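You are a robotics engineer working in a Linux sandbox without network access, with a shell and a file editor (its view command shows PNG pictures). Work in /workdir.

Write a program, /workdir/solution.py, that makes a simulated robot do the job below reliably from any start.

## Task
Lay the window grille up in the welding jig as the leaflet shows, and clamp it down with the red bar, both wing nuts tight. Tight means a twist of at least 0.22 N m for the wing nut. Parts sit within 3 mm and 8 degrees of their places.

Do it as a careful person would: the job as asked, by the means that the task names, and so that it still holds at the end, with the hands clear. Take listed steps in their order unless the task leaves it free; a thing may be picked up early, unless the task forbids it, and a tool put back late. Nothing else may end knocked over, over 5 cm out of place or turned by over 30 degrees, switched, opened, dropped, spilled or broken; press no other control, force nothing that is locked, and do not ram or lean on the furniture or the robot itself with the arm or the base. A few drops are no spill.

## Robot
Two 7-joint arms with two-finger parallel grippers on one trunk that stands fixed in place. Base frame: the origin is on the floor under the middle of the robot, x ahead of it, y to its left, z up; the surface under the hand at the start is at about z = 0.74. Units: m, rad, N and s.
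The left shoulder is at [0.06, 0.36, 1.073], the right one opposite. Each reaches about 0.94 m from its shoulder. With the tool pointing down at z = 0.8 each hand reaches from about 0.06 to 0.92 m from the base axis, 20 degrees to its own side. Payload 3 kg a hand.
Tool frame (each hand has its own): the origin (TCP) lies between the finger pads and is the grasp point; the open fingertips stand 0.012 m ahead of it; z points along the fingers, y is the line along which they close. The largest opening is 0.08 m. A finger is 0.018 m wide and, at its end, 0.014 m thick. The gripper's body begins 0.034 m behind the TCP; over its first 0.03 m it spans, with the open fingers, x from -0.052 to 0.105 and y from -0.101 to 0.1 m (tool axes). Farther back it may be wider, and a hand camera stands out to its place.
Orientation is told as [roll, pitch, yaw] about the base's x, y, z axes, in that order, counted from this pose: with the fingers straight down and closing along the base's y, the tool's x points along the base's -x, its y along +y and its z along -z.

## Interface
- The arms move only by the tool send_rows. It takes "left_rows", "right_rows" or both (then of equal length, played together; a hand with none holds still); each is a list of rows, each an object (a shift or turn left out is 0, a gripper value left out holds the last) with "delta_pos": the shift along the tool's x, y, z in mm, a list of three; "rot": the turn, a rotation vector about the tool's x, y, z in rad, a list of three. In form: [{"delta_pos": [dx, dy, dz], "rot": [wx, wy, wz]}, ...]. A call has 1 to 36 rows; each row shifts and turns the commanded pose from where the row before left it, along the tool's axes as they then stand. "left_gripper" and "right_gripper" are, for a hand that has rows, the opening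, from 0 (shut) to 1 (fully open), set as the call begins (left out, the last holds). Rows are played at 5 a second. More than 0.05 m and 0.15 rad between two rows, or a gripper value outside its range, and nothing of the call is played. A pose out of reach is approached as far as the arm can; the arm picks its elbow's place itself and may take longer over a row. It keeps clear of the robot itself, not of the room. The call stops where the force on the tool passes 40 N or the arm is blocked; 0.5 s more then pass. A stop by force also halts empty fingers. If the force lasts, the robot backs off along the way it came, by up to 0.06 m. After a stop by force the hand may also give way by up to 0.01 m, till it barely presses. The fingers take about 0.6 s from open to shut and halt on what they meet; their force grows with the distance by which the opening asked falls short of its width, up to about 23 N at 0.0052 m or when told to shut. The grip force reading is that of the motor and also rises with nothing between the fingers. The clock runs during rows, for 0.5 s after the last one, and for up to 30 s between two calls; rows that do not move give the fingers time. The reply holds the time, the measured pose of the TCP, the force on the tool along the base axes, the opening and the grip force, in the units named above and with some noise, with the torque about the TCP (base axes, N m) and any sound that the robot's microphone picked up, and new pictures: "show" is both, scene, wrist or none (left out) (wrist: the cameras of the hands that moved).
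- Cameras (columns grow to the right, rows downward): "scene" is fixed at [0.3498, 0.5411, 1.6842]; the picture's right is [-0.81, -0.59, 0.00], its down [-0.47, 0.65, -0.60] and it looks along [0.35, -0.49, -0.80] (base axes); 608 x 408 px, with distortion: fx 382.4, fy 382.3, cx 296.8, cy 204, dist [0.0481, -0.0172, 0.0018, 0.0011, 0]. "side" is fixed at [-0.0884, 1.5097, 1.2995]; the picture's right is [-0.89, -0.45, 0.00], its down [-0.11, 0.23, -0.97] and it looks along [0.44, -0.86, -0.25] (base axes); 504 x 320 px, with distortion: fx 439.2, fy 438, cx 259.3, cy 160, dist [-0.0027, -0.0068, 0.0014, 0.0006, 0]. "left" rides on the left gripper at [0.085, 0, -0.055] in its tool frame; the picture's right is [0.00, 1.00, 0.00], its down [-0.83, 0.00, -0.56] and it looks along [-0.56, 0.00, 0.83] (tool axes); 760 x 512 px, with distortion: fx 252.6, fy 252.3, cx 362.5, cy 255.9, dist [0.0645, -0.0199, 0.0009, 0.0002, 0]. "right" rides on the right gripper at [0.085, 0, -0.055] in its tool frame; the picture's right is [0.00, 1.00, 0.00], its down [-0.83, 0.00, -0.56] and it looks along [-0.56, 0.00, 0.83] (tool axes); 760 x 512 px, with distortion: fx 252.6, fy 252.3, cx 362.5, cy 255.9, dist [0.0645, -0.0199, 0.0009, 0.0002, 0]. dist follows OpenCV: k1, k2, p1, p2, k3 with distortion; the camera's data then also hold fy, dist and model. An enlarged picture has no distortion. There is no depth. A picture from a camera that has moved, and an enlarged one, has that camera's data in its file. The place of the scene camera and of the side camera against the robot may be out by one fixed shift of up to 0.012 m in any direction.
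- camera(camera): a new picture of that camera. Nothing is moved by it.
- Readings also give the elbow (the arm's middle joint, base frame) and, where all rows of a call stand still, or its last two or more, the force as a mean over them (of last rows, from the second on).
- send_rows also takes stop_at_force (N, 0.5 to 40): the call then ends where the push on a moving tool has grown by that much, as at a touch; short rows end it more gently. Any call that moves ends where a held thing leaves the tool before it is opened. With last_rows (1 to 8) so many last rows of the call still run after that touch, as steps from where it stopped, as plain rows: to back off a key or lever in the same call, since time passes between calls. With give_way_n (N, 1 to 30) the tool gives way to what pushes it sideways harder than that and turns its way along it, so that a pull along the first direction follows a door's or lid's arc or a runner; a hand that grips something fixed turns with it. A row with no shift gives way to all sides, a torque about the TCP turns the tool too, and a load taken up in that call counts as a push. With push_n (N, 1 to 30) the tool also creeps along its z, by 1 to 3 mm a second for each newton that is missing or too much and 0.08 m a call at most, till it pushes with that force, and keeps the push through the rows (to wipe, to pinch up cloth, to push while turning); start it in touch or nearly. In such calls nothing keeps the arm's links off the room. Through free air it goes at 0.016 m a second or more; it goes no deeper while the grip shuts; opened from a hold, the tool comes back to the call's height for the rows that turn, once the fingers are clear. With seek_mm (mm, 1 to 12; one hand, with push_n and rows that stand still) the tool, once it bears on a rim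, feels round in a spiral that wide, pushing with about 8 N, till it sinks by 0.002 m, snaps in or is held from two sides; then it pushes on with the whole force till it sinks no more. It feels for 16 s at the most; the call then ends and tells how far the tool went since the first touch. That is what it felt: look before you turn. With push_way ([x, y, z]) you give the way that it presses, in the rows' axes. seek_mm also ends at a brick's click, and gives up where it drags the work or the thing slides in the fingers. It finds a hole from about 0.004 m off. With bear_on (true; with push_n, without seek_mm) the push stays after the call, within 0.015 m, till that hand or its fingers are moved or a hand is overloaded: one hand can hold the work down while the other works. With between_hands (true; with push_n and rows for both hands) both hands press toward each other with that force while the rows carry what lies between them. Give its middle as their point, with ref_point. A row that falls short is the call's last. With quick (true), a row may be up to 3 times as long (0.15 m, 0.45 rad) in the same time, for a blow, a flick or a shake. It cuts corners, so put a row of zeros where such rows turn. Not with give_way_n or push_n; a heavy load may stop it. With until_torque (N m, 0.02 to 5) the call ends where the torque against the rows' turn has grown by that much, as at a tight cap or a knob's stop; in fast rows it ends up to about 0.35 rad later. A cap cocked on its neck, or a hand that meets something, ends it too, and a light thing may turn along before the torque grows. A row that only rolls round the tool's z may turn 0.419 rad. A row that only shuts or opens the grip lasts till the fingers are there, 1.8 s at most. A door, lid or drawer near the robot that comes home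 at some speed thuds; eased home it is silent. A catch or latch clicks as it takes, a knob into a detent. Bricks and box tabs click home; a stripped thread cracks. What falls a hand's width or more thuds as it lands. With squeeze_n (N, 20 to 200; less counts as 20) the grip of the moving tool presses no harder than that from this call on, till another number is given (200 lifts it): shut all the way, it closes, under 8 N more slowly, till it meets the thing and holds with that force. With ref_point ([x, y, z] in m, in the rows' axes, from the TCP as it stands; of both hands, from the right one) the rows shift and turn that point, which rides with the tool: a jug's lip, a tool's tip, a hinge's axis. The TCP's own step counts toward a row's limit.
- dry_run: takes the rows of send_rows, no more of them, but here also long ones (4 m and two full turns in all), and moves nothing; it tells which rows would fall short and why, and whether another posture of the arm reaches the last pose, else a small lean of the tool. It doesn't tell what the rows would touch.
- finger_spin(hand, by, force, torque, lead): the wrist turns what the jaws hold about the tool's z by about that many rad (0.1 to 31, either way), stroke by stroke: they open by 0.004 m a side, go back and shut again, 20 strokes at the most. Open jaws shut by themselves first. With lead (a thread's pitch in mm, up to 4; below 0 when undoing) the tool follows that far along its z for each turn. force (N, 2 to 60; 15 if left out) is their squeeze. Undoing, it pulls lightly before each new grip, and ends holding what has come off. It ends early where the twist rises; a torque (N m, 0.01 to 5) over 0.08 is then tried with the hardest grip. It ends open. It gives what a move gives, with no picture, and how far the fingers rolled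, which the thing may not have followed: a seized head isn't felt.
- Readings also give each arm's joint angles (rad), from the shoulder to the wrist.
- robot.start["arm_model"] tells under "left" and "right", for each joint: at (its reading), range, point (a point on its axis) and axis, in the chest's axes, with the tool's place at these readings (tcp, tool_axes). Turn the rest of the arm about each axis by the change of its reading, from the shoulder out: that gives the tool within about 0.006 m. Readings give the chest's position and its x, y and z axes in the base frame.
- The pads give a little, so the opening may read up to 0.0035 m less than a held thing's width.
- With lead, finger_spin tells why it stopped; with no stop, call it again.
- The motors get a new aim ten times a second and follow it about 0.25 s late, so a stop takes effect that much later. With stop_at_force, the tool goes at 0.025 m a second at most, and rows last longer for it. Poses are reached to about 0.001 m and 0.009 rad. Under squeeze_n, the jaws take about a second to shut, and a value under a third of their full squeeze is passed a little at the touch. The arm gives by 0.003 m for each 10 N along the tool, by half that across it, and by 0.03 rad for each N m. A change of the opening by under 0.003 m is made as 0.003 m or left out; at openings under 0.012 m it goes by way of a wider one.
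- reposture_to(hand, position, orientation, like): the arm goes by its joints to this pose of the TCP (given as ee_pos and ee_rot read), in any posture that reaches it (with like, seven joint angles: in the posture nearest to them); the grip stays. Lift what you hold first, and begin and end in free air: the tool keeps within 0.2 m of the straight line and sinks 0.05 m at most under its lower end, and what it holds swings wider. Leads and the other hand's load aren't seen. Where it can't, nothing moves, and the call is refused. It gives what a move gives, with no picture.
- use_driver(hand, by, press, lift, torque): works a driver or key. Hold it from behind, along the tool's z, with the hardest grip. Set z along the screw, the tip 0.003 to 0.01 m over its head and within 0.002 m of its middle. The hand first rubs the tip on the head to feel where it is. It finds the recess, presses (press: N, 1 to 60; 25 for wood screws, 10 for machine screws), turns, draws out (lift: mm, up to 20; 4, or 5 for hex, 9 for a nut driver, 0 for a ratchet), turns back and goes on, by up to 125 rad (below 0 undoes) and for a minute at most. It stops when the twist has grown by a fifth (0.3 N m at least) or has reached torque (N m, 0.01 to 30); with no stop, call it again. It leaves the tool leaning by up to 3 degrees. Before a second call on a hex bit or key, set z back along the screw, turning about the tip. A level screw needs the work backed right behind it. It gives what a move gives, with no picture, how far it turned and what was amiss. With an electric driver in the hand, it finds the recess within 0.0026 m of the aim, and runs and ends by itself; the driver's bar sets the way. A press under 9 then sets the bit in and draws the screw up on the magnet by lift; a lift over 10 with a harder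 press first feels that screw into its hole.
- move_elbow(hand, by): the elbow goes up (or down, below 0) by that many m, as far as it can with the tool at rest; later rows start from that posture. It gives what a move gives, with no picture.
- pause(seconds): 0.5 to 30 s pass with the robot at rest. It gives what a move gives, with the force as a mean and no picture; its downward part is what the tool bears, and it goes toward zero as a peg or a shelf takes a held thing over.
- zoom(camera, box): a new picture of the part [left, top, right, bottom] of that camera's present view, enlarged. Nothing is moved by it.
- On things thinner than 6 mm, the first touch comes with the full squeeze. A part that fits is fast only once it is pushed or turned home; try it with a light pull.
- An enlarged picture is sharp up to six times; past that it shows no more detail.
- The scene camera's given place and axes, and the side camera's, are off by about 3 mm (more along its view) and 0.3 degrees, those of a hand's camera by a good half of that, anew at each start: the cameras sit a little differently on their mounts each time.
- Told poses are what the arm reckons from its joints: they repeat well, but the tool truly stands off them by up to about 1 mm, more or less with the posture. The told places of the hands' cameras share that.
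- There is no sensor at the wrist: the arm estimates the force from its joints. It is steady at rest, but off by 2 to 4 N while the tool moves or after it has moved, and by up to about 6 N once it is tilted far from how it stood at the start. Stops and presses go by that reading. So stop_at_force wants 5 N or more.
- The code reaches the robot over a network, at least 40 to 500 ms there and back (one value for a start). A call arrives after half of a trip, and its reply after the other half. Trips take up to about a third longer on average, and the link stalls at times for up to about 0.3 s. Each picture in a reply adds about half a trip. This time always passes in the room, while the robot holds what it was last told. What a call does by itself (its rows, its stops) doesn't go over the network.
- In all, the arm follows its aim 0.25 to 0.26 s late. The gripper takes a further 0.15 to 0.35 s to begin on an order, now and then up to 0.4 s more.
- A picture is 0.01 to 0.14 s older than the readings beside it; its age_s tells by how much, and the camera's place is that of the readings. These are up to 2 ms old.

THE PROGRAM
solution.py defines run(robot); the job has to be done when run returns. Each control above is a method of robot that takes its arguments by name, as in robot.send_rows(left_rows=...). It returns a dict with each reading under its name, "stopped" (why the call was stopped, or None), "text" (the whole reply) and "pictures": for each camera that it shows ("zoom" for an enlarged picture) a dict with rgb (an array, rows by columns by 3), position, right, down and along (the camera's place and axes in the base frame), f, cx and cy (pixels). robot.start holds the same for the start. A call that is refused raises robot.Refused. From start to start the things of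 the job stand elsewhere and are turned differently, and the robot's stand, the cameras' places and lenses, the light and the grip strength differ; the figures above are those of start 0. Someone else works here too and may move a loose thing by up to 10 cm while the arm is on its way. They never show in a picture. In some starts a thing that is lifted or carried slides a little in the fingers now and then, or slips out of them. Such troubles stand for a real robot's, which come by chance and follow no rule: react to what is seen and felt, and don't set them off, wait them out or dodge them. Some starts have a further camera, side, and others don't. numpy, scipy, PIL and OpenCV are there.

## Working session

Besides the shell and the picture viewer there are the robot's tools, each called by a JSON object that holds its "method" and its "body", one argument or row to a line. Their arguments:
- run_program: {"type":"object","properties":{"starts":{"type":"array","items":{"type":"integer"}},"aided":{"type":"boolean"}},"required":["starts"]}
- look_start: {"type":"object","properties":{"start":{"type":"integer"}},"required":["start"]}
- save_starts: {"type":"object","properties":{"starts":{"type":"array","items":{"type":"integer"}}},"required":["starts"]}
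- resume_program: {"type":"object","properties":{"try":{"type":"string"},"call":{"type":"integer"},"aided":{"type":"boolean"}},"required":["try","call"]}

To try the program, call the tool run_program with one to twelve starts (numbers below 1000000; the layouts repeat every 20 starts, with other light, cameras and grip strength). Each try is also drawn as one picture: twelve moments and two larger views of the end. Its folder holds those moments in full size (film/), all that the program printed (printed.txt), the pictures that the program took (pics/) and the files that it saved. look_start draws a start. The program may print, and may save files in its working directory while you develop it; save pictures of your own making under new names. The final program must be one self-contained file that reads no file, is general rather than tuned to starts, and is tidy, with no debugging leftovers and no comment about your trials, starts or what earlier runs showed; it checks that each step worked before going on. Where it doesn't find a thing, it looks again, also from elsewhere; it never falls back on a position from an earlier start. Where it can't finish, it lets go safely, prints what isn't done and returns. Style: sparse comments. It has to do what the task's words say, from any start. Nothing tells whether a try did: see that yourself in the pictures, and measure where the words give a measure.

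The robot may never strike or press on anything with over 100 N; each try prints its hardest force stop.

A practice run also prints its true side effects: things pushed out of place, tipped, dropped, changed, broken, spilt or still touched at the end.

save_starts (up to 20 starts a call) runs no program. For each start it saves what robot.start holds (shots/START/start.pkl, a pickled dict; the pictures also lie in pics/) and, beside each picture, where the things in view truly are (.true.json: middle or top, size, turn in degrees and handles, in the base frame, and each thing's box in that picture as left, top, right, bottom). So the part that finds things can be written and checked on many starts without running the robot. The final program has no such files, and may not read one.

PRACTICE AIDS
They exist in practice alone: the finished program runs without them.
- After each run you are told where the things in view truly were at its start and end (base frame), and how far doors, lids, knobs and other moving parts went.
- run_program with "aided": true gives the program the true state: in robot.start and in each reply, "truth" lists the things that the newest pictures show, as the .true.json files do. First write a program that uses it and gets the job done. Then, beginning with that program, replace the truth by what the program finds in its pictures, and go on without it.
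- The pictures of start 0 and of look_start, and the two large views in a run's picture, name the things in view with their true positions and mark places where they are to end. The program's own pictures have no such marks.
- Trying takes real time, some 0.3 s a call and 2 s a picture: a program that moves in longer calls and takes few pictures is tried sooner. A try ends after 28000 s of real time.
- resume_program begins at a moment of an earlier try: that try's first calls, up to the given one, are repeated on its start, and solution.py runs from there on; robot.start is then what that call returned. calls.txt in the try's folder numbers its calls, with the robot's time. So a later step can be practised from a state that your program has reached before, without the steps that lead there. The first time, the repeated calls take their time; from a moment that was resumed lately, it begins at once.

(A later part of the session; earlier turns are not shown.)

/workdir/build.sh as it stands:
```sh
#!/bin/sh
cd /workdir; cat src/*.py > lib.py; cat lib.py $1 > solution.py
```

```bash
cd /workdir && cat src/50_job.py
```

```text
# ---------------------------------------------------------------- the job

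NUT_OPENING, TWIST = 54 * MM, 0.6
ELBOW_RADIUS = 0.115


class Mishap(Exception):
    """A step went wrong; the part is looked for again near this spot."""

    def __init__(self, what, spot=None):
        super().__init__(what)
        self.spot = spot


class Unfinished(Exception):
    pass


def gap(shape, A, B):
    """How far apart the part's corners are in these two poses: sideways and in height."""
    d = apply(A, shape.corners) - apply(B, shape.corners)
    return norm(d[:, :2]).max(), np.abs(d[:, 2]).max()


class Job:
    SURVEY = [(0, 0.33, 0.42), (-0.17, -0.31, 0.33), (0.08, -0.33, 0.33)]
    SEARCH = [(x, y, 0.3) for y in (0, -0.23, -0.45, 0.27, 0.54) for x in (0.03, -0.22)]

    def __init__(self, robot):
        self.robot = robot
        self.arms = [Arm(robot, 'left'), Arm(robot, 'right')]
        self.jig = None
        self.loose, self.placed, self.cloth = [], [], np.zeros((0, 3))
        self.failures = []

    # -- moving about

    def room(self, without=()):
        return Room(self.jig, [self.cloth] + [apply(p.pose, p.shape.skin) for p in self.loose + self.placed
                                              if p not in without], self.failures)

    def other(self, arm):
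        return self.arms[arm is self.arms[0]]

    def nearer(self, spot):
        return self.arms[int(spot[1] < 0)]

    def park(self, arm):
        rest = tool_at((0.48, self.jig[1, 3] + 0.44 * arm.side, self.jig[2, 3] + 0.2))
        if norm(arm.tool[:3, 3] - rest[:3, 3]) > 0.03:
            self.travel(arm, rest, alone=False)

    def travel(self, arm, goal, opening=None, alone=True):
        """Moves over everything on the table, as low as that allows."""
        if alone:
            self.park(self.other(arm))
        room, routes = self.room(), []
        points = np.vstack([finger_skin(arm.width)[::4], finger_skin(opening or arm.width)[::4], HAND_SKIN]
                           + ([apply(arm.load.pose, arm.load.shape.points[::3])] if arm.load else []))
        for retreat in (0, 0.07, 0.15):
            ends = [arm.tool] + [moved(T, retreat * self.inward(T)) for T in (arm.tool, goal)] + [goal]
            level = [raised(T, self.jig[2, 3] - T[2, 3]) for T in ends]
            depths = np.array([room.depth(apply(T, points), wide=True) for T in arm.path(level[1:], 0.06, level[0])])
            height = self.jig[2, 3] + 9 * MM + depths[depths < 1].max(initial=0)
            ends = [raised(T, max(height - T[2, 3], 0)) for T in ends]
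            strained = np.isinf(strain(arm, np.array(arm.path(ends[1:], 0.06, ends[0]))))
            routes.append((height + 0.2 * retreat + 0.02 * (depths > 1).sum() + 0.005 * strained.sum(), ends))
        route = min(routes, key=lambda r: r[0])[1] + [goal]
        self.mind_elbow(arm, route)
        self.move(arm, *route, speed=0.12 if arm.load else 0.22, opening=opening)

    def inward(self, T):
        """The way from the leaflet and the walls into the open."""
        x, y, _ = apply(inv(self.jig), T[:3, 3])
        return self.jig[:3, :3] @ [-float(x > -0.05), 0.7 * float(y < SIDE_WALL + 0.2), 0]

    def mind_elbow(self, arm, route):
        """Changes posture first if on this route the elbow would near the wall or the joints would wind up."""
        lifted = raised(route[0], 0.04)
        path = arm.path(route, 0.2, lifted)

        def cost(start):
            angles, joints = arm.linkage.follow(start, path)
            spare = apply(inv(self.jig), joints[:, 3])[:, 1].min() - SIDE_WALL - ELBOW_RADIUS
            beyond = np.abs(angles - np.clip(angles, *arm.linkage.limits.T)).max()
            return (max(-spare, 0) / (5 * MM) + 10 * beyond + np.abs(angles[:, 2]).max() ** 2
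                    + 0.3 * np.abs(start - arm.angles).max())

        best = min(arm.postures(lifted), key=cost)
        if cost(best) < cost(arm.angles) - 0.5:
            self.move(arm, lifted, speed=0.12)
            arm.reposture(best)
            route[0] = lifted

    def stand_at(self, arm, T):
        """Brings the open hand to a pose for looking, or as near to it as there is room."""
        room = self.room()
        poses = [moved(T, self.inward(T) * back) for back in np.arange(0, 0.25, 0.01)]
        self.travel(arm, next((U for U in poses if room.rise(U, FULL_OPENING) < 0), poses[-1]), FULL_OPENING)

    def move(self, arm, *goals, **options):
        """Moves through free air; anything that ends the move early is a mishap."""
        done = arm.go(*goals, **options)
        self.check_load(arm)
        if not done and norm(arm.tool[:3, 3] - goals[-1][:3, 3]) > 4 * MM:
            raise Mishap(f'the {arm.name} arm was stopped on its way', arm.tool[:3, 3])

    @staticmethod
    def check_load(arm):
        if arm.load and arm.width < 0.4 * MM:
            shape, arm.load = arm.load.shape, None
            raise Mishap(f'the {shape.name} slipped out of the fingers', arm.tool[:3, 3])

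    # -- looking

    def find_jig(self):
        height = 0.756
        plate = plate_in([View(p) for p in self.robot.start['pictures'].values()], height, 4 * MM)
        guesses = ([plate[0]] if plate else []) + [np.array([0.65, y, height]) for y in (0, -0.25, 0.25)]
        for arm in self.arms[::-1]:
            for guess, yaw in itertools.product(guesses, (0.5, 0.2)):
                self.jig = flat(*guess) if arm is self.arms[1] else self.jig
                self.travel(arm, arm.vantage(guess, 0.3, -arm.side * yaw), FULL_OPENING)
                calibrated = arm.calibrate()
                view = arm.look(guess + lattice((-0.17, 0.17), (-0.18, 0.18), [0]))
                plate = plate_in([view], height, MM)
                seen = plate and fit_jig(view, *plate)
                if seen and seen.score > 0.7 and (calibrated or yaw < 0.5):
                    break
            else:
                raise Unfinished('the jig was not found')
            if arm is self.arms[1]:
                self.jig, guesses = seen.pose, [seen.pose[:3, 3]]
            arm.correct(view, seen.pose @ inv(self.jig))
            arm.border = self.jig[1, 3] - 0.2 * arm.side

    def observe(self, spot, distance, yaw=0.0):
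        """Looks down on a spot and updates the list of loose parts."""
        spot = np.r_[spot[:2], self.jig[2, 3]]
        arm = self.nearer(spot)
        toward = spot - arm.shoulder
        self.stand_at(arm, arm.vantage(spot, distance, yaw + np.arctan2(toward[1], toward[0])))
        view = arm.look(spot + lattice((-0.55, 0.55), (-0.6, 0.6), [0]) * distance)
        found = find_parts(view, self.jig, self.loose, self.placed, [s for s in SHAPES if self.wanted(s)])
        for old in self.loose:
            own = apply(old.pose, old.shape.sparse)
            rivals = [p for p in found if (p.distance(own) < 3 * MM).mean() > 0.2]
            if view.shows(view.project(own)).mean() < 0.95 and all(p.score < old.score for p in rivals):
                found = [p for p in found if p not in rivals] + [old]
        self.loose = [p for shape in SHAPES for p in sorted((p for p in found if p.shape is shape),
                                                            key=lambda p: -p.score)[:self.wanted(shape)]]
        cloth = cloth_in(view, self.jig)
        self.cloth = max(self.cloth, cloth, key=len)

    def wanted(self, shape):
        return len(dict(LEAFLET)[shape]) - sum(p.shape is shape for p in self.placed)

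    def search(self, shape):
        for x, y, distance, yaw in [(*tile, yaw) for yaw in (0, 0.6) for tile in self.SURVEY + self.SEARCH]:
            self.observe(apply(self.jig, (x, y, 0)), distance, yaw)
            if any(p.shape is shape for p in self.loose):
                return
        raise Unfinished(f'no {shape.name} was found')

    def register(self, arm, view, *parts):
        """Corrects the arm's idea of where it is by what the view shows of the jig."""
        high = [p for p in self.placed if p.shape in (CLAMP, NUT)]
        hidden = view.hidden | view.cover([(p.shape.prisms, p.pose) for p in (*parts, *high)], 4)
        covered = hidden | view.cover([(p.shape.prisms, p.pose) for p in self.placed] + [(POSTS, self.jig)], 4)
        shown = view.shows(view.project(apply(self.jig, DRAWING.points)), covered)
        points, tangents = [DRAWING.points[shown]], [DRAWING.tangents[shown]]
        for part in self.placed:
            shape, T = part.shape, inv(self.jig) @ part.pose
            top = (shape.points[:, 2] > 5 * MM) & view.shows(view.project(apply(part.pose, shape.points)), hidden)
            points.append(apply(T, shape.points[top]))
            tangents.append(shape.tangents[top] @ T[:3, :3].T)
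        marks = Marks(np.vstack(points), np.vstack(tangents), np.arange(sum(map(len, points))) < shown.sum())
        seen = fit(marks, self.jig, [view], (3, 3, 3, 0.03, 0.03, 0.3),
                   prior=moved(self.jig, turn=turn_between(np.eye(4), arm.frame)))
        if seen.score > 0.6 and seen.count > 40:
            arm.correct(view, seen.pose @ inv(self.jig))
        return seen

    def sight_load(self, arm):
        """Measures where the held part is against the jig."""
        load, shape = arm.load, arm.load.shape
        near = apply(load.pose, shape.points)
        view = arm.look(apply(arm.tool, near[np.abs(near[:, 0]) < 0.1]), 0.035)
        self.register(arm, view, Part(shape, arm.tool @ load.pose))
        steps = nudges((8 * MM, 17), (0, 1), (5 * MM, 11), (0, 1), (10 * MM / shape.radius, 15), (0, 1))
        seen = track(shape, arm.tool @ steps @ load.pose, view, (2, 2, 2, 2, 2, 2))
        if shape in BARS:
            level = track(shape, (arm.tool @ load.pose)[None], view, (2, 2, 0.05, 0.05, 0.05, 2))
            seen = level if level.score > seen.score - 0.15 else seen
        found = with_end_found(shape, seen.pose, view) if shape in (RAIL, PLAIN, TWISTED) else seen.pose
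        if seen.score < 0.6 or found is None:
            raise Mishap(f'the {shape.name} does not lie in the fingers as it should')
        load.pose = inv(arm.tool) @ found

    # -- handling parts

    def pick(self, plan):
        arm, part, shape = plan.arm, plan.part, plan.part.shape

        def before(height):
            T = part.pose @ plan.hold
            return moved(T, unit(UP - T[:3, 1] * T[2, 1]) * height)

        self.travel(arm, before(35 * MM), plan.opening)
        seen = find_again(part, arm.look(apply(part.pose, shape.points), 15 * MM))
        if seen.score < 0.65:
            self.failures.append(before(0))
            self.loose.remove(part)
            raise Mishap(f'the {shape.name} is not where it was', part.at)
        planned, part.pose = part.pose, seen.pose
        rise = max(self.room([part]).rise(before(0), plan.opening), 0)
        if norm(turn_between(planned, part.pose)) > 8 * DEG or rise > 2 * MM:
            raise Mishap(f'the {shape.name} needs another grip')
        plan.hold = inv(part.pose) @ before(rise)
        self.failures.append(before(0))
        self.move(arm, before(20 * MM), speed=0.05)
        arm.go(before(0), speed=0.025, stop_at_force=10)
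        if norm(arm.tool[:3, 3] - before(0)[:3, 3]) > 2.5 * MM:
            arm.go(before(25 * MM), speed=0.05)
            raise Mishap(f'the fingers met something beside the {shape.name}', part.at)
        arm.grip(0)
        self.loose.remove(part)
        arm.load = Part(shape, inv(arm.tool) @ part.pose)
        arm.load.pose[1, 3] = inv(plan.hold)[1, 3]
        if arm.width < 0.4 * MM or not -7.5 < arm.width / MM - plan.grip.width < 2.5:
            self.release(arm, plan.opening)
            raise Mishap(f'the grip on the {shape.name} failed', part.at)
        self.move(arm, before(14 * MM), speed=0.05)
        self.failures.pop()

    def release(self, arm, opening):
        arm.load = None
        arm.grip(opening)
        arm.go(raised(arm.tool, 0.012), raised(arm.tool, 0.04), speed=0.05)

    def put_down(self, arm, goal):
        final, opening = goal @ inv(arm.load.pose), arm.width + 10 * MM
        final = raised(final, max(self.room().rise(final, opening), 0.5 * MM))
        self.travel(arm, raised(final, 15 * MM))
        arm.go(final, speed=0.025, stop_at_force=10)
        self.loose.append(Part(arm.load.shape, goal))
        self.release(arm, opening)

    def unload(self, arm):
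        """Lays the held part on the table and returns where."""
        shape, spot = arm.load.shape, self.free_spot(arm.load)
        puts, goals = put_down_poses(shape, inv(arm.load.pose)[None], spot, self.jig)
        self.put_down(arm, goals[0, (strain(arm, puts) + awkwardness(shape, goals, self.jig)).argmin()])
        return spot

    def shove(self, parts):
        """Pushes one of these parts, which cannot be gripped where they lie, into the open."""
        shoves = [(*shove, arm, part) for part in parts for arm in self.arms
                  for shove in plan_shoves(arm, part, self.room([part]))]
        if not shoves:
            raise Mishap(f'the {parts[0].shape.name} cannot be gripped', parts[0].at)
        _, start, end, arm, part = min(shoves, key=lambda shove: shove[0])
        self.travel(arm, raised(start, 0.025), 0)
        if arm.go(start, speed=0.025, stop_at_force=10):
            arm.go(end, moved(end, unit(start[:3, 3] - end[:3, 3]) * 5 * MM), speed=0.025, stop_at_force=15)
        self.move(arm, raised(arm.tool, 0.04), speed=0.05)
        self.observe(part.at + arm.tool[:3, 3] - start[:3, 3], 0.22 + part.shape.radius)

    def lower(self, arm, final, shallow):
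        """Lowers the held part, circling for the way in. In a shallow grip it can catch on an edge unfelt."""
        for radius in (0, 1.3 * MM, 0.7 * MM, 2.1 * MM):
            if radius:
                pressed = raised(final, max(arm.tool[2, 3] - final[2, 3] - 0.7 * MM, 0.5 * MM))
                arm.go(*[moved(pressed, (*p, 0)) for p in circle(radius, n=12)], pressed, speed=0.01,
                       stop_at_force=25)
            arm.go(final, speed=0.01, stop_at_force=9)
            self.check_load(arm)
            if arm.tool[2, 3] - final[2, 3] < 2 * MM and (radius or not shallow):
                return True
        return False

    def heel_in(self, arm, goal):
        """Puts one end of a bar down between the rails, presses it against its rail and lowers the other end."""
        heel = np.sign(apply(inv(goal) @ arm.tool, CAMERA[:3, 3])[0]) * goal[:3, 0]
        stages = [(-2.5, 20, 3), (-2.5, 11, 3), (1.3, 11, 3), (1.3, 6.5, 0), (0, 6.5, 0)]
        arm.go(*[moved(goal, (heel * along + UP * up) * MM, np.cross(UP, heel) * tilt * DEG) @ inv(arm.load.pose)
                 for along, up, tilt in stages], speed=0.01, stop_at_force=25)

    def lay(self, plan):
        """Brings the held part over its place, lines it up by sight and lowers it."""
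        arm, shape = plan.arm, plan.part.shape
        rim = STUD_HEIGHT * MM if shape in (CLAMP, NUT) else 12 * MM
        hover = raised(plan.goal, self.jig[2, 3] + rim + 5 * MM - apply(plan.goal, shape.corners)[:, 2].min())
        shown = moved(hover, (-18 * MM * (shape is CLAMP), 0, 3 * MM))
        self.travel(arm, raised(shown, 4 * MM) @ inv(arm.load.pose))
        for _ in range(4):
            self.sight_load(arm)
            if max(gap(shape, arm.tool @ arm.load.pose, shown)) < 2.5 * MM:
                break
            self.move(arm, shown @ inv(arm.load.pose), speed=0.03)
        self.move(arm, hover @ inv(arm.load.pose), speed=0.03)
        if shape in (PLAIN, TWISTED):
            self.heel_in(arm, plan.goal)
        final = plan.goal @ inv(arm.load.pose)
        rise = max(self.room().rise(final, release_opening(plan.grip)), 0)
        return self.lower(arm, raised(final, rise), rise > 2 * MM and shape not in BARS)

    def inspect(self, arm, shape, place):
        """Looks aslant at a place. Returns the part as it lies there and how far off it is, infinite if it is not down."""
        self.stand_at(arm, arm.vantage(place[:3, 3], 0.24, -arm.side * 45 * DEG, 34))
        view = arm.look(apply(place, shape.points), 0.025)
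        self.register(arm, view, Part(shape, place), Part(shape, raised(place, 6 * MM)))
        steps = nudges((3.5 * MM, 11), (3.5 * MM, 11), (0, 1), (0, 1), (0, 1), (MM / shape.radius, 3))
        seated = track(shape, about(place, steps), view, (1, 1, 0.05, 0.02, 0.02, 2))
        lean = (np.arctan2(7 * MM, shape.high[i]) for i in (1, 0))
        poses = place @ nudges((1.5 * MM, 3), (1.5 * MM, 3), (12 * MM, 17), *[(a, 9) for a in lean], (0, 1))
        heights = apply_each(inv(place) @ poses, shape.corners)[..., 2] - shape.corners[:, 2]
        poses = poses[(heights.min(1) > -MM) & (heights.max(1) > 4 * MM) & (heights.max(1) < 15 * MM)]
        proud = track(shape, poses, view, (1, 1, 0.1, 1, 1, 2))
        best = proud if proud.score > seated.score and gap(shape, proud.pose, place)[1] > 2.5 * MM else seated
        if best.score < 0.55:
            raise Mishap(f'the {shape.name} is not seen in its place', place[:3, 3])
        part = Part(shape, best.pose, best.score, view)
        sideways = norm(part.at - place[:3, 3]) if shape is RING else gap(shape, part.pose, place)[0]
        return part, (sideways if best is seated else np.inf)

    def nudge(self, arm, part, place):
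        """Pushes a seated ring or scroll out against its rail, to leave room for the part that comes next to it."""
        out = self.jig[:3, 0] * np.sign(place[0, 3] - self.jig[0, 3])
        touch = apply(place, [0, -4 * MM * (part.shape is SCROLL), 3 * MM + FINGER_TIP])
        end = tool_at(touch - out * (part.shape.high[0] + FINGER_HALF_WIDTH - 0.7 * MM), yaw_of(self.jig))
        start = moved(end, -out * 8 * MM)
        self.travel(arm, raised(start, 15 * MM), 0)
        arm.go(start, end, start, speed=0.01, stop_at_force=12)
        self.move(arm, raised(start, 0.03), speed=0.05)

    def confirm(self, arm, shape, place):
        """Counts the part as placed if it is seen to sit in its place."""
        part, offset = self.inspect(arm, shape, place)
        inward = (place[0, 3] - part.at[0]) * np.sign(place[0, 3] - self.jig[0, 3])
        beside = apply(self.jig, apply(inv(self.jig), place[:3, 3]) * [-1 if shape is SCROLL else 0, 1, 1])
        if (shape in (RING, SCROLL) and np.isfinite(offset) and inward > (0.8 if shape is RING else 1.3) * MM
                and all(norm(p.at - beside) > 0.01 for p in self.placed)):
            self.nudge(max(self.arms, key=lambda a: a.slack(tool_at(beside))), part, place)
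            part, offset = self.inspect(arm, shape, place)
        if offset > 2.3 * MM:
            self.loose.append(part)
            raise Mishap(f'the {shape.name} does not sit in its place')
        self.placed.append(part)

    def review(self):
        """Looks the whole grille over; a part that has come out of its place counts as loose again."""
        arm = self.nearer(self.jig[:3, 3])
        self.stand_at(arm, arm.vantage(self.jig[:3, 3], 0.3, -arm.side * 45 * DEG, 30))
        view = arm.look(np.vstack([apply(p.pose, p.shape.corners) for p in self.placed]), 0.01)
        self.register(arm, view)
        for part in list(self.placed):
            shape, top = part.shape, part.shape.points[:, 2] > 5 * MM
            seen = fit(Marks(shape.points[top], shape.tangents[top]), part.pose, [view], (1, 1, 0.05, 0.02, 0.02, 2),
                       (1.2, 0.8))
            if seen.score < 0.65 or gap(shape, seen.pose, part.pose)[0] > 2 * MM:
                self.placed.remove(part)
                place = min(self.open_places(), key=lambda step: norm(step[1][:3, 3] - part.at))[1]
                with contextlib.suppress(Mishap):
                    self.confirm(arm, shape, place)

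    def sight_nut(self, arm, place):
        """The nut on the stud under the hand, or None."""
        view = arm.look([place[:3, 3]], 0.06)
        self.register(arm, view, *(Part(NUT, place @ S) for S in turns(12)))
        steps = nudges((MM, 3), (MM, 3), (5 * MM, 11), (0, 1), (0, 1), (90 * DEG, 46))
        seen = track(NUT, raised(place, 3 * MM) @ steps, view, (0.2, 0.2, 2, 0.1, 0.1, 5))
        return Part(NUT, seen.pose, seen.score) if seen.score > 0.65 else None

    def run_down(self, arm, place):
        """Spins the held nut down to just above the clamp, which would tip under one tight nut alone."""
        arm.load, due = None, 2 * np.pi * THREAD_TRAVEL / THREAD_LEAD
        for _ in range(5):
            arm.read(self.robot.finger_spin(hand=arm.name, by=min(due, 17), lead=THREAD_LEAD / MM, torque=0.3))
            due -= arm.reply.get('fingers rolled', 0)
            if arm.reply['stopped'] or due < 0.5:
                break
        self.release(arm, NUT_OPENING)
        nut = self.sight_nut(arm, place)
        if not nut:
            raise Mishap('the wing nut is not on its stud', place[:3, 3])
        return nut

    def tighten(self, place):
        """Turns the nut by its hub, where the jaws cannot cam off the wings, until it resists."""
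        arm = self.nearer(place[:3, 3] - self.jig[:3, 3])
        self.travel(arm, tool_at(place[:3, 3] + UP * 0.05, arm.middle_yaw(place)), NUT_OPENING)
        nut, stalls = self.sight_nut(arm, place), 0
        for _ in range(16):
            if not nut:
                raise Unfinished('a wing nut is not on its stud')
            point = np.r_[place[:2, 3], max(nut.at[2], place[2, 3]) + 8.5 * MM]
            start = max((tool_at(point, yaw_of(nut.pose) + k * np.pi) for k in (0, 1)),
                        key=lambda T: arm.roll(T) * (arm.roll(T) < 145 * DEG) - 9 * (arm.roll(T) >= 145 * DEG))
            stroke = arm.roll(start) + 140 * DEG
            self.move(arm, raised(start, 0.03))
            arm.go(start, speed=0.025, stop_at_force=10)
            arm.grip(0)
            arm.go(moved(start, -UP * THREAD_LEAD * stroke / (2 * np.pi), -UP * stroke), until_torque=TWIST)
            resisted = 'torque' in (arm.reply['stopped'] or '')
            print('   stroke', arm.reply[arm.name + '_torque'], arm.force, arm.width, (arm.roll(start) - arm.roll(arm.tool)) / DEG)
            self.release(arm, NUT_OPENING)
            before, nut = nut, self.sight_nut(arm, place)
            if nut and resisted and abs(nut.pose[:3, 0] @ before.pose[:3, 1]) < 0.05 and nut.at[2] < place[2, 3] + 3 * MM:
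                return
        raise Unfinished('a wing nut did not get tight')

    def free_spot(self, part):
        """A bare spot on the table before the board, where both hands reach."""
        spots = apply(self.jig, lattice([BOARD[0, 0] - 0.075, BOARD[0, 0] - 0.11], np.arange(-0.2, 0.21, 0.02), [0]))
        others = np.vstack([self.cloth, [self.jig[:3, 3]]] + [apply(p.pose, p.shape.sparse) for p in self.loose
                                                              if p is not part])
        clear = norm(spots[:, None, :2] - others[:, :2]).min(1) - part.shape.radius
        return spots[(np.minimum(clear, 0.05) - 0.1 * np.abs(spots[:, 1]) + 0.1 * spots[:, 0]).argmax()]

    def choose(self, parts, place, patient):
        """The best plan that takes one of these parts straight to the place, unless a regrip promises much better."""
        shape, room, best = parts[0].shape, self.room(without=self.loose), None
        ideals = [plan_direct(arm, Part(shape, place), place, room, None) for arm in self.arms]
        if not any(ideals):
            raise Unfinished(f'the place of a {shape.name} cannot be reached')
        limit = min(plan.cost for plan in ideals if plan) + (1.5 if patient else 6)
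        for part in parts:
            room = self.room([part])
            for arm in self.arms:
                best = plan_direct(arm, part, place, room, room, best.cost if best else limit) or best
        return best

    def fetch(self, parts, place):
        """Moves one of these parts to where it is easier to take."""
        best = None
        for part in parts:
            room, spot = self.room([part]), self.free_spot(part)
            for arm in self.arms:
                best = plan_fetch(arm, part, place, spot, self.jig, room, best.cost if best else np.inf) or best
        if not best:
            self.shove(parts)
            return
        self.pick(best)
        self.put_down(best.arm, best.goal)
        self.observe(best.goal[:3, 3], 0.2 + best.part.shape.radius)

    def in_jig(self, part):
        return outside(PLATE, apply(inv(self.jig) @ part.pose, part.shape.sparse)).min() < -5 * MM

    def attempt(self, shape, place, patient):
        """Brings a part one step nearer to this place; returns whether it lies there now."""
        if not any(p.shape is shape for p in self.loose):
            self.search(shape)
        strays = [p for p in self.loose if p.shape is not shape and p.score > 0.75 and self.in_jig(p)]
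        if strays:
            self.fetch(strays, self.jig)
            return False
        parts = [p for p in self.loose if p.shape is shape]
        parts = [p for p in parts if self.in_jig(p)] or parts
        for part in parts:
            if shape is not NUT and norm(part.at - place[:3, 3]) < 1.5 * MM and tilt_of(part.pose) < DEG:
                self.loose.remove(part)
                self.confirm(self.nearer(part.at), shape, place)
                return True
        plan = self.choose(parts, place, patient)
        if not plan:
            self.fetch(parts, place)
            return False
        self.pick(plan)
        entered = self.lay(plan)
        if shape in (CLAMP, NUT) and not entered:
            raise Mishap(f'the {shape.name} did not go over the stud')
        if shape is NUT:
            self.placed.append(self.run_down(plan.arm, place))
            return True
        self.release(plan.arm, release_opening(plan.grip))
        self.confirm(plan.arm, shape, place)
        return True

    def fill(self, shape, place):
        spot, regrips, self.failures = None, 0, []
        for tries in range(18):
            try:
                for arm in self.arms:
                    spot = self.unload(arm) if arm.load else spot
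                if spot is not None:
                    self.observe(spot, 0.22 + shape.radius, (0, 0, 0.6, -0.6)[tries % 4])
                    spot = None
                if self.attempt(shape, place, regrips < 2):
                    return
                regrips += 1
            except Mishap as mishap:
                print(f'{mishap}; trying again')
                spot = mishap.spot
        raise Unfinished(f'a {shape.name} would not go into its place')

    def places(self):
        return [(shape, self.jig @ flat(x * MM, y * MM, z * MM, yaw * DEG))
                for shape, places in LEAFLET for x, y, z, yaw in places]

    def open_places(self):
        return [(shape, place) for shape, place in self.places()
                if not any(p.shape is shape and norm(p.at - place[:3, 3]) < 0.015 for p in self.placed)]

    def survey(self):
        self.find_jig()
        for x, y, distance in self.SURVEY:
            self.observe(apply(self.jig, (x, y, 0)), distance)

    def assemble(self):
        reviews = 0
        while self.open_places():
            if self.open_places()[0][0] is CLAMP and reviews < 4:
                self.review()
                reviews += 1
            self.fill(*self.open_places()[0])
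        first, second = (place for shape, place in self.places() if shape is NUT)
        for place in (second, first, second):
            self.tighten(place)

    def clear_hands(self):
        for arm in sorted(self.arms, key=lambda arm: not arm.load):
            if arm.load:
                self.unload(arm)
            self.park(arm)
```

```bash
cd /workdir && cat lg.sh sq.sh mo.py test_plan.py dev.py ed.py; ls runs/026_start49 | head -80; cat runs/026_start49/log.txt | ./sq.sh | head -70
```

```text
#!/bin/sh
# lg.sh RUN [context]: the lines before each mishap
sed -e 's/out of reach, approached as far as the arm can: //' -e 's/  */ /g' -e 's/\[ /[/g' -e 's/; trying again/ !!/' /workdir/runs/$1/log.txt | grep -v "touch'\]" | grep -B${2:-3} '!!\|UNFIN\|DONE' | cut -c1-150
sed -e 's/out of reach, approached as far as the arm can: //' -e 's/  */ /g' -e 's/\[ /[/g' $@ | cut -c1-150
# mo.py cols width run:call ...
from dev import *
import sys
fs=[]
for a in sys.argv[3:]:
    r,cs=a.split(':'); r=r.replace('s','_start'); fs+=[f'runs/{r}/o{int(c):04d}.jpg' for c in cs.split(',')]
montage(fs,int(sys.argv[1]),int(sys.argv[2]),g=1)
from dev import *
from lib import *
import sys,json
def mkarm(n):
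    a=Arm.__new__(Arm); a.name=n; a.side=1 if n=='left' else -1; a.border=-.2*a.side; a.shoulder=np.array([.06,.36*a.side,1.073]); return a
arms=[mkarm('left'),mkarm('right')]
def desc(p):
    if not p: return 'none'
    T=p.goal@p.hold; H=p.hold
    return f'{p.arm.name[0]} c{p.cost:.1f} g{p.grip.point[0]:.0f}/{p.grip.angle:.0f}/{p.grip.width:.0f} o{p.opening*1e3:.0f} tcp{H[2,3]*1e3:.0f} p{np.arcsin(H[2,0])/DEG:.0f} roll{tilt_of(p.goal)/DEG:.0f} sl{p.arm.slack(T)*1e3:.0f}'
if __name__=='__main__':
  for i in map(int,sys.argv[1:]):
    jig=flat(*Gof(i)); placed=[]; print('layout',i)
    for shape,places in LEAFLET:
        for x,y,z,yaw in places:
            place=jig@flat(x*MM,y*MM,z*MM,yaw*DEG); t0=time.time(); room=Room(jig,[apply(p.pose,p.shape.skin) for p in placed])
            print(' ',shape.name,x,y,[desc(plan_direct(a,Part(shape,place),place,room,None)) for a in arms],f'{time.time()-t0:.1f}s'); placed.append(Part(shape,place))
from base import *
def ld(p): return pickle.load(open(p if p.endswith('.pkl') else p+'.pkl','rb'))
def rect(pic,o,a,b,ra,rb,res):
    u=np.arange(ra[0],ra[1],res); v=np.arange(rb[0],rb[1],res)
    P=np.array(o)+u[None,:,None]*np.array(a)+v[:,None,None]*np.array(b)
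    uv=proj(pic,P).astype(np.float32)
    return cv2.remap(pic['rgb'],uv[...,0],uv[...,1],cv2.INTER_LINEAR)[:,:,::-1].copy()
def grid(im,ra,rb,res,st):
    ov=im.copy()
    for x in np.arange(np.ceil(ra[0]/st)*st,ra[1],st):
        c=int(round((x-ra[0])/res)); cv2.line(ov,(c,0),(c,im.shape[0]),(0,255,255),1)
    for y in np.arange(np.ceil(rb[0]/st)*st,rb[1],st):
        c=int(round((y-rb[0])/res)); cv2.line(ov,(0,c),(im.shape[1],c),(0,255,255),1)
    im=cv2.addWeighted(im,.75,ov,.25,0)
    for x in np.arange(np.ceil(ra[0]/st)*st,ra[1],st):
        c=int(round((x-ra[0])/res)); cv2.putText(im,f'{x*1000:.0f}',(c+1,10),0,.35,(255,0,0))
    for y in np.arange(np.ceil(rb[0]/st)*st,rb[1],st):
        c=int(round((y-rb[0])/res)); cv2.putText(im,f'{y*1000:.0f}',(0,c-1),0,.35,(255,0,0))
    return im
def gam(im,g=0.6): return (255*(im/255.)**g).astype(np.uint8)
def montage(files,cols,w=480,out='v/a.png',g=.8):
    ims=[f if not isinstance(f,str) else cv2.imread(f) for f in files]; h=int(w*ims[0].shape[0]/ims[0].shape[1])
    ims=[cv2.resize(i,(w,h),interpolation=cv2.INTER_AREA) for i in ims]
    while len(ims)%cols: ims.append(ims[0]*0)
    cv2.imwrite(out,gam(np.vstack([np.hstack(ims[i:i+cols]) for i in range(0,len(ims),cols)]),g))
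JB=[(.725,0),(.675,.1),(.725,0),(.725,0),(.675,.1),(.675,.05),(.775,.05),(.725,0),(.675,.05),(.775,0),(.675,.05),(.675,0),(.725,0),(.725,0),(.675,.1),(.725,-.05),(.775,.05),(.675,0),(.725,.05),(.725,.1)]
def Gof(i): return np.array([*JB[i%20],.756])+[-.0173,-.0255,0]
def unpack(p):
    from lib import View
    v=View(p); v.hidden=p['hidden']; return v
def overlay(v,parts,k=2,g=.7):
    from lib import apply,inv
    im=cv2.resize(gam(v.rgb[:,:,::-1],g),None,fx=k,fy=k,interpolation=cv2.INTER_CUBIC)
    for p in parts:
        sh,T=(p.shape,p.pose) if hasattr(p,'shape') else p
        keep=sh.seen_from(apply(inv(T),v.eye))
        for u in v.project(apply(T,sh.points[keep])): cv2.circle(im,tuple(np.round(((u+.5)*k-.5)*4).astype(int).tolist()),3,(0,0,255),-1,shift=2)
        if hasattr(p,'score'): cv2.putText(im,f'{sh.name[:5]} {p.score:.2f}',tuple((v.project(T[:3,3])*k).astype(int).tolist()),0,.5,(255,255,0),1)
    return im
def crops(files,point,half=50,k=4,cols=2):
    from lib import apply,SHAPES
    ims=[]
    for f in files:
        d=ld(f); v=unpack(d); sh={s.name:s for s in SHAPES}[d['shape']]
        u=np.clip(v.project(point(d,v)).astype(int),half,v.size-half)
        for parts in ([],[(sh,d['guess'])],[(sh,d['found'])]):
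            ims.append(overlay(v,parts,k)[(u[1]-half)*k:(u[1]+half)*k,(u[0]-half)*k:(u[0]+half)*k])
    montage(ims,3,2*half*k,g=1)
def near_end(d,v):
    from lib import apply,norm
    P=apply(d['found'],[[.084,0,0],[-.084,0,0]]); return P[norm(P-v.eye).argmin()]
def sub(f,a,b):
    f='/workdir/'+f; s=open(f).read(); assert s.count(a)==1,(f,a,s.count(a)); open(f,'w').write(s.replace(a,b))
calls.txt
film
film.png
full.txt
log.txt
o0012.jpg
o0012.pkl
o0015.jpg
o0015.pkl
o0017.jpg
o0017.pkl
o0020.jpg
o0020.pkl
o0026.jpg
o0026.pkl
o0028.jpg
o0028.pkl
o0034.jpg
o0034.pkl
o0037.jpg
o0037.pkl
o0039.jpg
o0039.pkl
o0041.jpg
o0041.pkl
o0043.jpg
o0043.pkl
o0045.jpg
o0045.pkl
o0047.jpg
o0047.pkl
o0049.jpg
o0049.pkl
o0051.jpg
o0051.pkl
o0053.jpg
o0053.pkl
o0055.jpg
o0055.pkl
o0057.jpg
o0057.pkl
pics
printed.txt
solution.py
state17.pkl
state57.pkl
 #12 observe cl88 lo96 lo95 pl78 pl75 tw93 tw91 wi67/t15
 #15 observe cl88 lo96 lo95 pl78 pl75 tw93 tw91 di87 sp95/t34 sp73 wi83 wi83
 #17 observe cl88 lo96 lo95 pl78 pl75 tw93 tw91 sc94 sc93 sc90 sc88/t12 ri91 ri90 di87 sp95/t34 sp73 wi83 wi83
#17 == 0 long rail cpu22
 #17 pick l c6.6 at[744. 293.7 753.5] t0 g-30/90/12 o24 tcp8 p-10 roll20 sl3 to [847.5 -25.5]
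 #20 again 0.94 [0.6 -0.7 -0.4][-0. 0. 0.] true [0.746, 0.294, 0.756] y95.0 t0
 #23 grip 11.7
 #26 track 0.88 [-0.2 -0.3 0.6][0.4 0. 0. ]
 #26 track 0.84 [0.1 -0.4 -0. ][0. 0. -0.1]
 #28 track 0.83 [-0.2 0.6 0. ][0.1 0.1 -0. ]
 #28 track 0.81 [-0. 0.5 -0. ][0. -0. -0.]
 #30 lower True [-0.4 -0.2 -0.8][-0.1 0. -0.2] F[1. 0.5 -1.2] w11.7 partz 15.3
 #34 track 0.55 [-3.5 -0.1 -0. ][-0. 0. 0.3]
 #34 track 0.58 [-1.6 -0.5 -3. ][0.8 -0.2 0.1]
 #34 inspect inf 0.58 [-1.6 -0.5 4.5][-0.1 -38. -0.2] true [0.847, -0.025, 0.764] y0.0 t46
the long rail does not sit in its place; trying again
the long rail cannot be gripped; trying again
 #37 observe cl88 lo95 lo91/t41 pl99 pl78 tw79 tw67 sc94 sc93 sc90 sc88/t12 ri91 ri90 di87 sp95/t34 sp73 wi83 wi83
the long rail cannot be gripped; trying again
 #39 observe cl88 lo95 lo74 pl99 pl78 tw94 tw79 sc96 sc89/t12 sc85 sc80 ri91 ri90 di87 sp95/t34 sp73 wi83 wi83
 #41 track 0.62 [-3.7 -0.4 0. ][0. -0. -0.1]
 #41 track 0.62 [-1.2 -0. -3. ][0.9 -0.3 0.1]
 #41 inspect inf 0.62 [-1.2 -0. 4.5][-0. -38.1 -0.2] true [0.847, -0.025, 0.764] y0.0 t46
the long rail does not sit in its place; trying again
the long rail cannot be gripped; trying again
 #43 observe cl88 lo95 lo91/t43 pl98 tw77 tw75 sc96 sc89/t12 sc85 sc80/t29 ri100/t30 ri91 di87 sp95/t34 sp73 wi83 wi83
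the long rail cannot be gripped; trying again
 #45 observe cl88 lo95 lo91/t42 pl99 tw75 tw70 sc96 sc89/t12 sc85 ri100/t30 ri91 di87 sp95/t34 sp73 wi83 wi83
the long rail cannot be gripped; trying again
 #47 observe cl88 lo95 lo78/t42 pl99 tw94 tw75 sc96 sc89/t12 sc85 ri100/t30 ri91 di87 sp95/t34 sp73 wi83 wi83
the long rail cannot be gripped; trying again
 #49 observe cl88 lo95 lo89/t44 pl99 tw78 tw76 sc96 sc89/t12 sc85 sc68/t27 ri100/t30 ri91 di87 sp95/t34 sp73 wi83 wi83
the long rail cannot be gripped; trying again
 #51 observe cl88 lo95 lo92/t44 pl99 tw77 tw76 sc96 sc89/t12 sc85 ri100/t30 ri91 di87 sp95/t34 sp73 wi83 wi83
the long rail cannot be gripped; trying again
 #53 observe cl88 lo95 lo93/t42 pl99 tw75 tw70 sc96 sc89/t12 sc85 ri100/t30 ri91 di87 sp95/t34 sp73 wi83 wi83
the long rail cannot be gripped; trying again
 #55 observe cl88 lo95 lo80/t43 pl99 tw95 tw75 sc95 sc89/t12 sc84 sc60 ri100/t30 ri93/t74 di87 sp95/t34 sp73 wi83 wi83
the long rail cannot be gripped; trying again
 #57 observe cl88 lo95 lo93/t44 pl99 tw78 tw78 sc95 sc89/t12 sc84 sc60 ri100/t30 ri93/t74 di87 sp95/t34 sp73 wi83 wi83
UNFINISHED 57 Unfinished('the long rail cannot be gripped') 
```

View /workdir/start0/pics/000_scene.png

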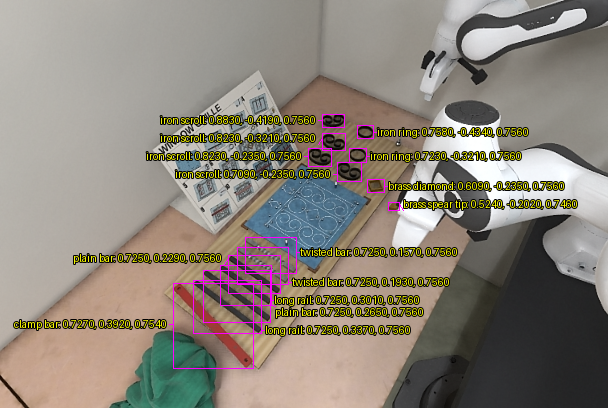

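```bash
cd /workdir && export OMP_NUM_THREADS=1 OPENBLAS_NUM_THREADS=1 && sh build.sh && python test_plan.py 9 16 0; grep -n "^2[3-9]\|^3[0-3]" runs/026_start49/full.txt | cut -c1-260
```

```text
layout 9
  long rail 90.5 0 ['l c7.4 g30/90/12 o24 tcp7 p-10 roll20 sl2', 'r c5.6 g30/90/12 o24 tcp7 p-15 roll15 sl13'] 0.6s
  long rail -90.5 0 ['l c1.4 g18/90/12 o24 tcp7 p10 roll0 sl71', 'r c1.4 g18/90/12 o24 tcp7 p10 roll0 sl98'] 0.1s
  plain bar 0 -103.5 ['l c2.2 g-18/90/12 o24 tcp8 p25 roll0 sl21', 'r c0.6 g-18/90/12 o24 tcp7 p10 roll0 sl48'] 0.1s
  plain bar 0 103.5 ['l c0.6 g18/90/12 o24 tcp7 p10 roll0 sl31', 'r c1.7 g24/90/12 o24 tcp8 p20 roll0 sl8'] 0.1s
  twisted bar 0 -34.5 ['l c0.4 g0/90/12 o24 tcp7 p10 roll0 sl14', 'r c0.1 g0/90/12 o24 tcp6 p0 roll0 sl41'] 0.0s
  twisted bar 0 34.5 ['l c0.1 g0/90/12 o24 tcp6 p0 roll0 sl19', 'r c0.2 g6/90/12 o24 tcp6 p-5 roll0 sl21'] 0.0s
  scroll 42.2 -69 ['l c3.5 g0/90/52 o64 tcp15 p35 roll0 sl8', 'r c0.9 g0/0/16 o19 tcp6 p-5 roll0 sl17'] 0.0s
  scroll -42.2 -69 ['l c1.4 g0/90/52 o64 tcp13 p-5 roll0 sl16', 'r c0.9 g0/0/16 o19 tcp6 p0 roll0 sl89'] 0.0s
  scroll 42.2 69 ['l c1.5 g0/90/52 o64 tcp13 p-5 roll0 sl13', 'r c2.2 g0/90/52 o64 tcp15 p-25 roll0 sl19'] 0.0s
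  scroll -42.2 69 ['l c0.9 g0/0/16 o19 tcp6 p0 roll0 sl68', 'r c0.9 g0/0/16 o19 tcp6 p0 roll0 sl35'] 0.0s
  ring 56.3 0 ['l c2.0 g0/20/56 o68 tcp14 p-20 roll0 sl14', 'r c1.7 g0/160/56 o68 tcp14 p-15 roll0 sl17'] 0.3s
  ring -56.3 0 ['l c1.3 g0/120/56 o68 tcp12 p0 roll0 sl53', 'r c1.3 g0/0/56 o68 tcp12 p0 roll0 sl77'] 0.5s
  diamond 0 0 ['l c1.3 g0/135/39 o51 tcp13 p-5 roll0 sl20', 'r c1.3 g0/135/39 o51 tcp12 p0 roll0 sl28'] 0.1s
  spear tip 117 -34.5 ['none', 'r c2.3 g0/121/21 o33 tcp13 p35 roll0 sl19'] 0.0s
  spear tip 117 34.5 ['l c3.3 g0/59/21 o33 tcp13 p40 roll0 sl7', 'r c4.0 g-17/90/12 o24 tcp13 p40 roll0 sl9'] 0.0s
  clamp bar 0 0 ['l c2.5 g-42/90/22 o34 tcp4 p0 roll0 sl24', 'r c2.5 g-42/90/22 o34 tcp4 p0 roll0 sl45'] 0.0s
  wing nut 0 -130.1 ['none', 'r c0.0 g0/0/40 o52 tcp13 p0 roll0 sl77'] 0.0s
  wing nut 0 130.1 ['l c0.0 g0/0/40 o52 tcp13 p0 roll0 sl61', 'none'] 0.0s
layout 16
  long rail 90.5 0 ['l c5.6 g-30/90/12 o24 tcp7 p-15 roll15 sl13', 'r c7.3 g30/90/12 o24 tcp7 p-10 roll20 sl3'] 0.1s
  long rail -90.5 0 ['l c1.4 g-18/90/12 o24 tcp7 p10 roll0 sl97', 'r c1.4 g-18/90/12 o24 tcp7 p10 roll0 sl72'] 0.1s
  plain bar 0 -103.5 ['l c1.8 g-24/90/12 o24 tcp8 p25 roll0 sl17', 'r c0.6 g-18/90/12 o24 tcp7 p10 roll0 sl31'] 0.1s
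  plain bar 0 103.5 ['l c0.6 g18/90/12 o24 tcp7 p10 roll0 sl48', 'r c2.2 g18/90/12 o24 tcp8 p25 roll0 sl22'] 0.1s
  twisted bar 0 -34.5 ['l c0.2 g-6/90/12 o24 tcp6 p-5 roll0 sl20', 'r c0.1 g0/90/12 o24 tcp6 p0 roll0 sl20'] 0.0s
  twisted bar 0 34.5 ['l c0.1 g0/90/12 o24 tcp6 p0 roll0 sl40', 'r c0.4 g0/90/12 o24 tcp7 p10 roll0 sl15'] 0.0s
  scroll 42.2 -69 ['l c2.2 g0/90/52 o64 tcp15 p-25 roll0 sl19', 'r c1.5 g0/90/52 o64 tcp13 p-5 roll0 sl14'] 0.0s
  scroll -42.2 -69 ['l c0.9 g0/0/16 o19 tcp6 p0 roll0 sl34', 'r c0.9 g0/0/16 o19 tcp6 p0 roll0 sl69'] 0.0s
  scroll 42.2 69 ['l c0.9 g0/0/16 o19 tcp6 p-5 roll0 sl17', 'r c3.4 g0/90/52 o64 tcp15 p35 roll0 sl8'] 0.0s
  scroll -42.2 69 ['l c0.9 g0/0/16 o19 tcp6 p0 roll0 sl89', 'r c1.3 g0/0/16 o19 tcp6 p0 roll0 sl8'] 0.0s
  ring 56.3 0 ['l c1.7 g0/20/56 o68 tcp14 p-15 roll0 sl16', 'r c2.0 g0/40/56 o68 tcp14 p-20 roll0 sl14'] 0.3s
  ring -56.3 0 ['l c1.3 g0/0/56 o68 tcp12 p0 roll0 sl77', 'r c1.3 g0/60/56 o68 tcp12 p0 roll0 sl53'] 0.5s
  diamond 0 0 ['l c1.3 g0/135/39 o51 tcp12 p0 roll0 sl27', 'r c1.3 g0/135/39 o51 tcp13 p-5 roll0 sl21'] 0.1s
  spear tip 117 -34.5 ['l c4.0 g-17/90/12 o24 tcp13 p40 roll0 sl9', 'r c3.3 g0/121/21 o33 tcp13 p40 roll0 sl7'] 0.0s
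  spear tip 117 34.5 ['l c2.3 g0/59/21 o33 tcp13 p35 roll0 sl19', 'none'] 0.0s
  clamp bar 0 0 ['l c2.5 g-42/90/22 o34 tcp4 p0 roll0 sl44', 'r c2.5 g-42/90/22 o34 tcp4 p0 roll0 sl24'] 0.0s
  wing nut 0 -130.1 ['none', 'r c0.0 g0/0/40 o52 tcp13 p0 roll0 sl62'] 0.0s
  wing nut 0 130.1 ['l c0.0 g0/0/40 o52 tcp13 p0 roll0 sl77', 'none'] 0.0s
layout 0
  long rail 90.5 0 ['l c3.7 g-24/90/12 o24 tcp7 p-15 roll5 sl13', 'r c2.6 g-24/90/12 o24 tcp7 p-10 roll0 sl12'] 0.1s
  long rail -90.5 0 ['l c1.4 g18/90/12 o24 tcp7 p10 roll0 sl112', 'r c1.4 g-18/90/12 o24 tcp7 p10 roll0 sl140'] 0.1s
  plain bar 0 -103.5 ['l c1.3 g-24/90/12 o24 tcp8 p20 roll0 sl18', 'r c0.6 g-18/90/12 o24 tcp7 p10 roll0 sl95'] 0.1s
  plain bar 0 103.5 ['l c0.6 g-18/90/12 o24 tcp7 p10 roll0 sl77', 'r c0.7 g-18/90/12 o24 tcp7 p10 roll0 sl31'] 0.1s
  twisted bar 0 -34.5 ['l c0.1 g0/90/12 o24 tcp6 p0 roll0 sl28', 'r c0.1 g0/90/12 o24 tcp6 p0 roll0 sl86'] 0.0s
  twisted bar 0 34.5 ['l c0.1 g0/90/12 o24 tcp6 p0 roll0 sl63', 'r c0.1 g0/90/12 o24 tcp6 p0 roll0 sl55'] 0.0s
  scroll 42.2 -69 ['l c1.8 g0/90/52 o64 tcp14 p-15 roll0 sl13', 'r c0.9 g0/0/16 o19 tcp6 p0 roll0 sl58'] 0.0s
  scroll -42.2 -69 ['l c0.9 g0/0/16 o19 tcp6 p0 roll0 sl48', 'r c0.9 g0/0/16 o19 tcp6 p0 roll0 sl134'] 0.0s
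  scroll 42.2 69 ['l c0.9 g0/0/16 o19 tcp6 p0 roll0 sl38', 'r c1.4 g0/90/52 o64 tcp13 p-5 roll0 sl16'] 0.0s
  scroll -42.2 69 ['l c0.9 g0/0/16 o19 tcp6 p0 roll0 sl112', 'r c0.9 g0/0/16 o19 tcp6 p0 roll0 sl77'] 0.0s
  ring 56.3 0 ['l c1.3 g0/80/56 o68 tcp13 p-5 roll0 sl15', 'r c1.3 g0/100/56 o68 tcp12 p0 roll0 sl22'] 0.5s
  ring -56.3 0 ['l c1.3 g0/100/56 o68 tcp12 p0 roll0 sl95', 'r c1.3 g0/120/56 o68 tcp12 p0 roll0 sl121'] 0.5s
  diamond 0 0 ['l c1.3 g0/45/39 o51 tcp12 p0 roll0 sl47', 'r c1.3 g0/135/39 o51 tcp12 p0 roll0 sl72'] 0.1s
  spear tip 117 -34.5 ['l c2.2 g0/59/21 o33 tcp13 p35 roll0 sl16', 'r c1.2 g0/121/21 o33 tcp12 p-15 roll0 sl26'] 0.0s
  spear tip 117 34.5 ['l c1.4 g0/59/21 o33 tcp13 p-20 roll0 sl19', 'r c1.6 g0/121/21 o33 tcp13 p-20 roll0 sl12'] 0.0s
  clamp bar 0 0 ['l c2.5 g-42/90/22 o34 tcp4 p0 roll0 sl68', 'r c2.5 g-42/90/22 o34 tcp4 p0 roll0 sl90'] 0.0s
  wing nut 0 -130.1 ['none', 'r c0.0 g0/0/40 o52 tcp13 p0 roll0 sl125'] 0.0s
  wing nut 0 130.1 ['l c0.0 g0/0/40 o52 tcp13 p0 roll0 sl108', 'none'] 0.0s
13:23 send_rows l 63.2 [0.7149, 0.2922, 0.7633] [-0.002, -0.173, 0.082] [0.4, 1.9, 0.9] [-0.19, -0.01, -0.04] 0.0117 [0.206, 0.757, -0.096, 1.874, 0.087, 0.342, 0.145] [0.333, 0.3111, 1.2461] None
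14:24 send_rows l 64.9 [0.7151, 0.2923, 0.7771] [-0.002, -0.171, 0.082] [0.2, 1.0, -3.5] [-0.05, 0.11, -0.01] 0.0117 [0.208, 0.726, -0.099, 1.885, 0.084, 0.365, 0.145] [0.3269, 0.3122, 1.2549] None
15:25 send_rows l 69.4 [0.8443, 0.0066, 0.7946] [0.352, -0.157, -1.635] [1.2, 0.6, -2.3] [0.08, 0.1, -0.04] 0.0117 [0.298, 1.337, 0.265, 0.761, -0.321, 0.684, -1.084] [0.3651, 0.243, 1.0689] None
16:27 send_rows l 71.2 [0.8446, 0.0077, 0.7904] [0.352, -0.164, -1.634] [1.4, 0.9, -1.2] [0.06, 0.1, -0.08] 0.0117 [0.295, 1.347, 0.269, 0.756, -0.316, 0.679, -1.089] [0.3651, 0.2439, 1.0662] None
17:29 send_rows l 73.0 [0.8441, 0.0073, 0.7873] [0.352, -0.164, -1.634] [0.5, 0.9, -2.4] [0.04, -0.03, -0.03] 0.0117 [0.298, 1.356, 0.269, 0.747, -0.316, 0.681, -1.089] [0.3649, 0.243, 1.0629] None
18:30 send_rows l 75.3 [0.844, 0.0069, 0.7783] [0.352, -0.164, -1.634] [1.0, 0.5, -1.2] [0.02, 0.05, 0.03] 0.0117 [0.304, 1.386, 0.267, 0.712, -0.314, 0.682, -1.094] [0.3639, 0.2421, 1.053] None
19:31 send_rows l 77.0 [0.8442, 0.0071, 0.7783] [0.352, -0.164, -1.634] [0.8, 0.9, 0.1] [-0.03, 0.1, 0.01] 0.016 [0.304, 1.388, 0.267, 0.71, -0.314, 0.684, -1.094] [0.364, 0.2418, 1.0519] None
20:32 send_rows l 79.5 [0.8446, 0.0072, 0.8186] [0.352, -0.164, -1.634] [1.8, 0.5, -1.2] [0.07, 0.05, -0.11] 0.0158 [0.284, 1.271, 0.272, 0.826, -0.316, 0.688, -1.08] [0.3662, 0.2469, 1.0901] None
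21:33 send_rows l 83.1 [0.8164, 0.0053, 0.9268] [0.004, -0.291, -0.785] [1.5, 0.9, 0.0] [-0.01, 0.08, -0.02] 0.0801 [0.297, 1.0, 0.222, 0.988, -0.101, 0.894, -0.339] [0.3511, 0.2521, 1.176] None
```

```bash
cd /workdir && python mo.py 2 700 026s49:26,28,34,37
```

```text
(no output)
```

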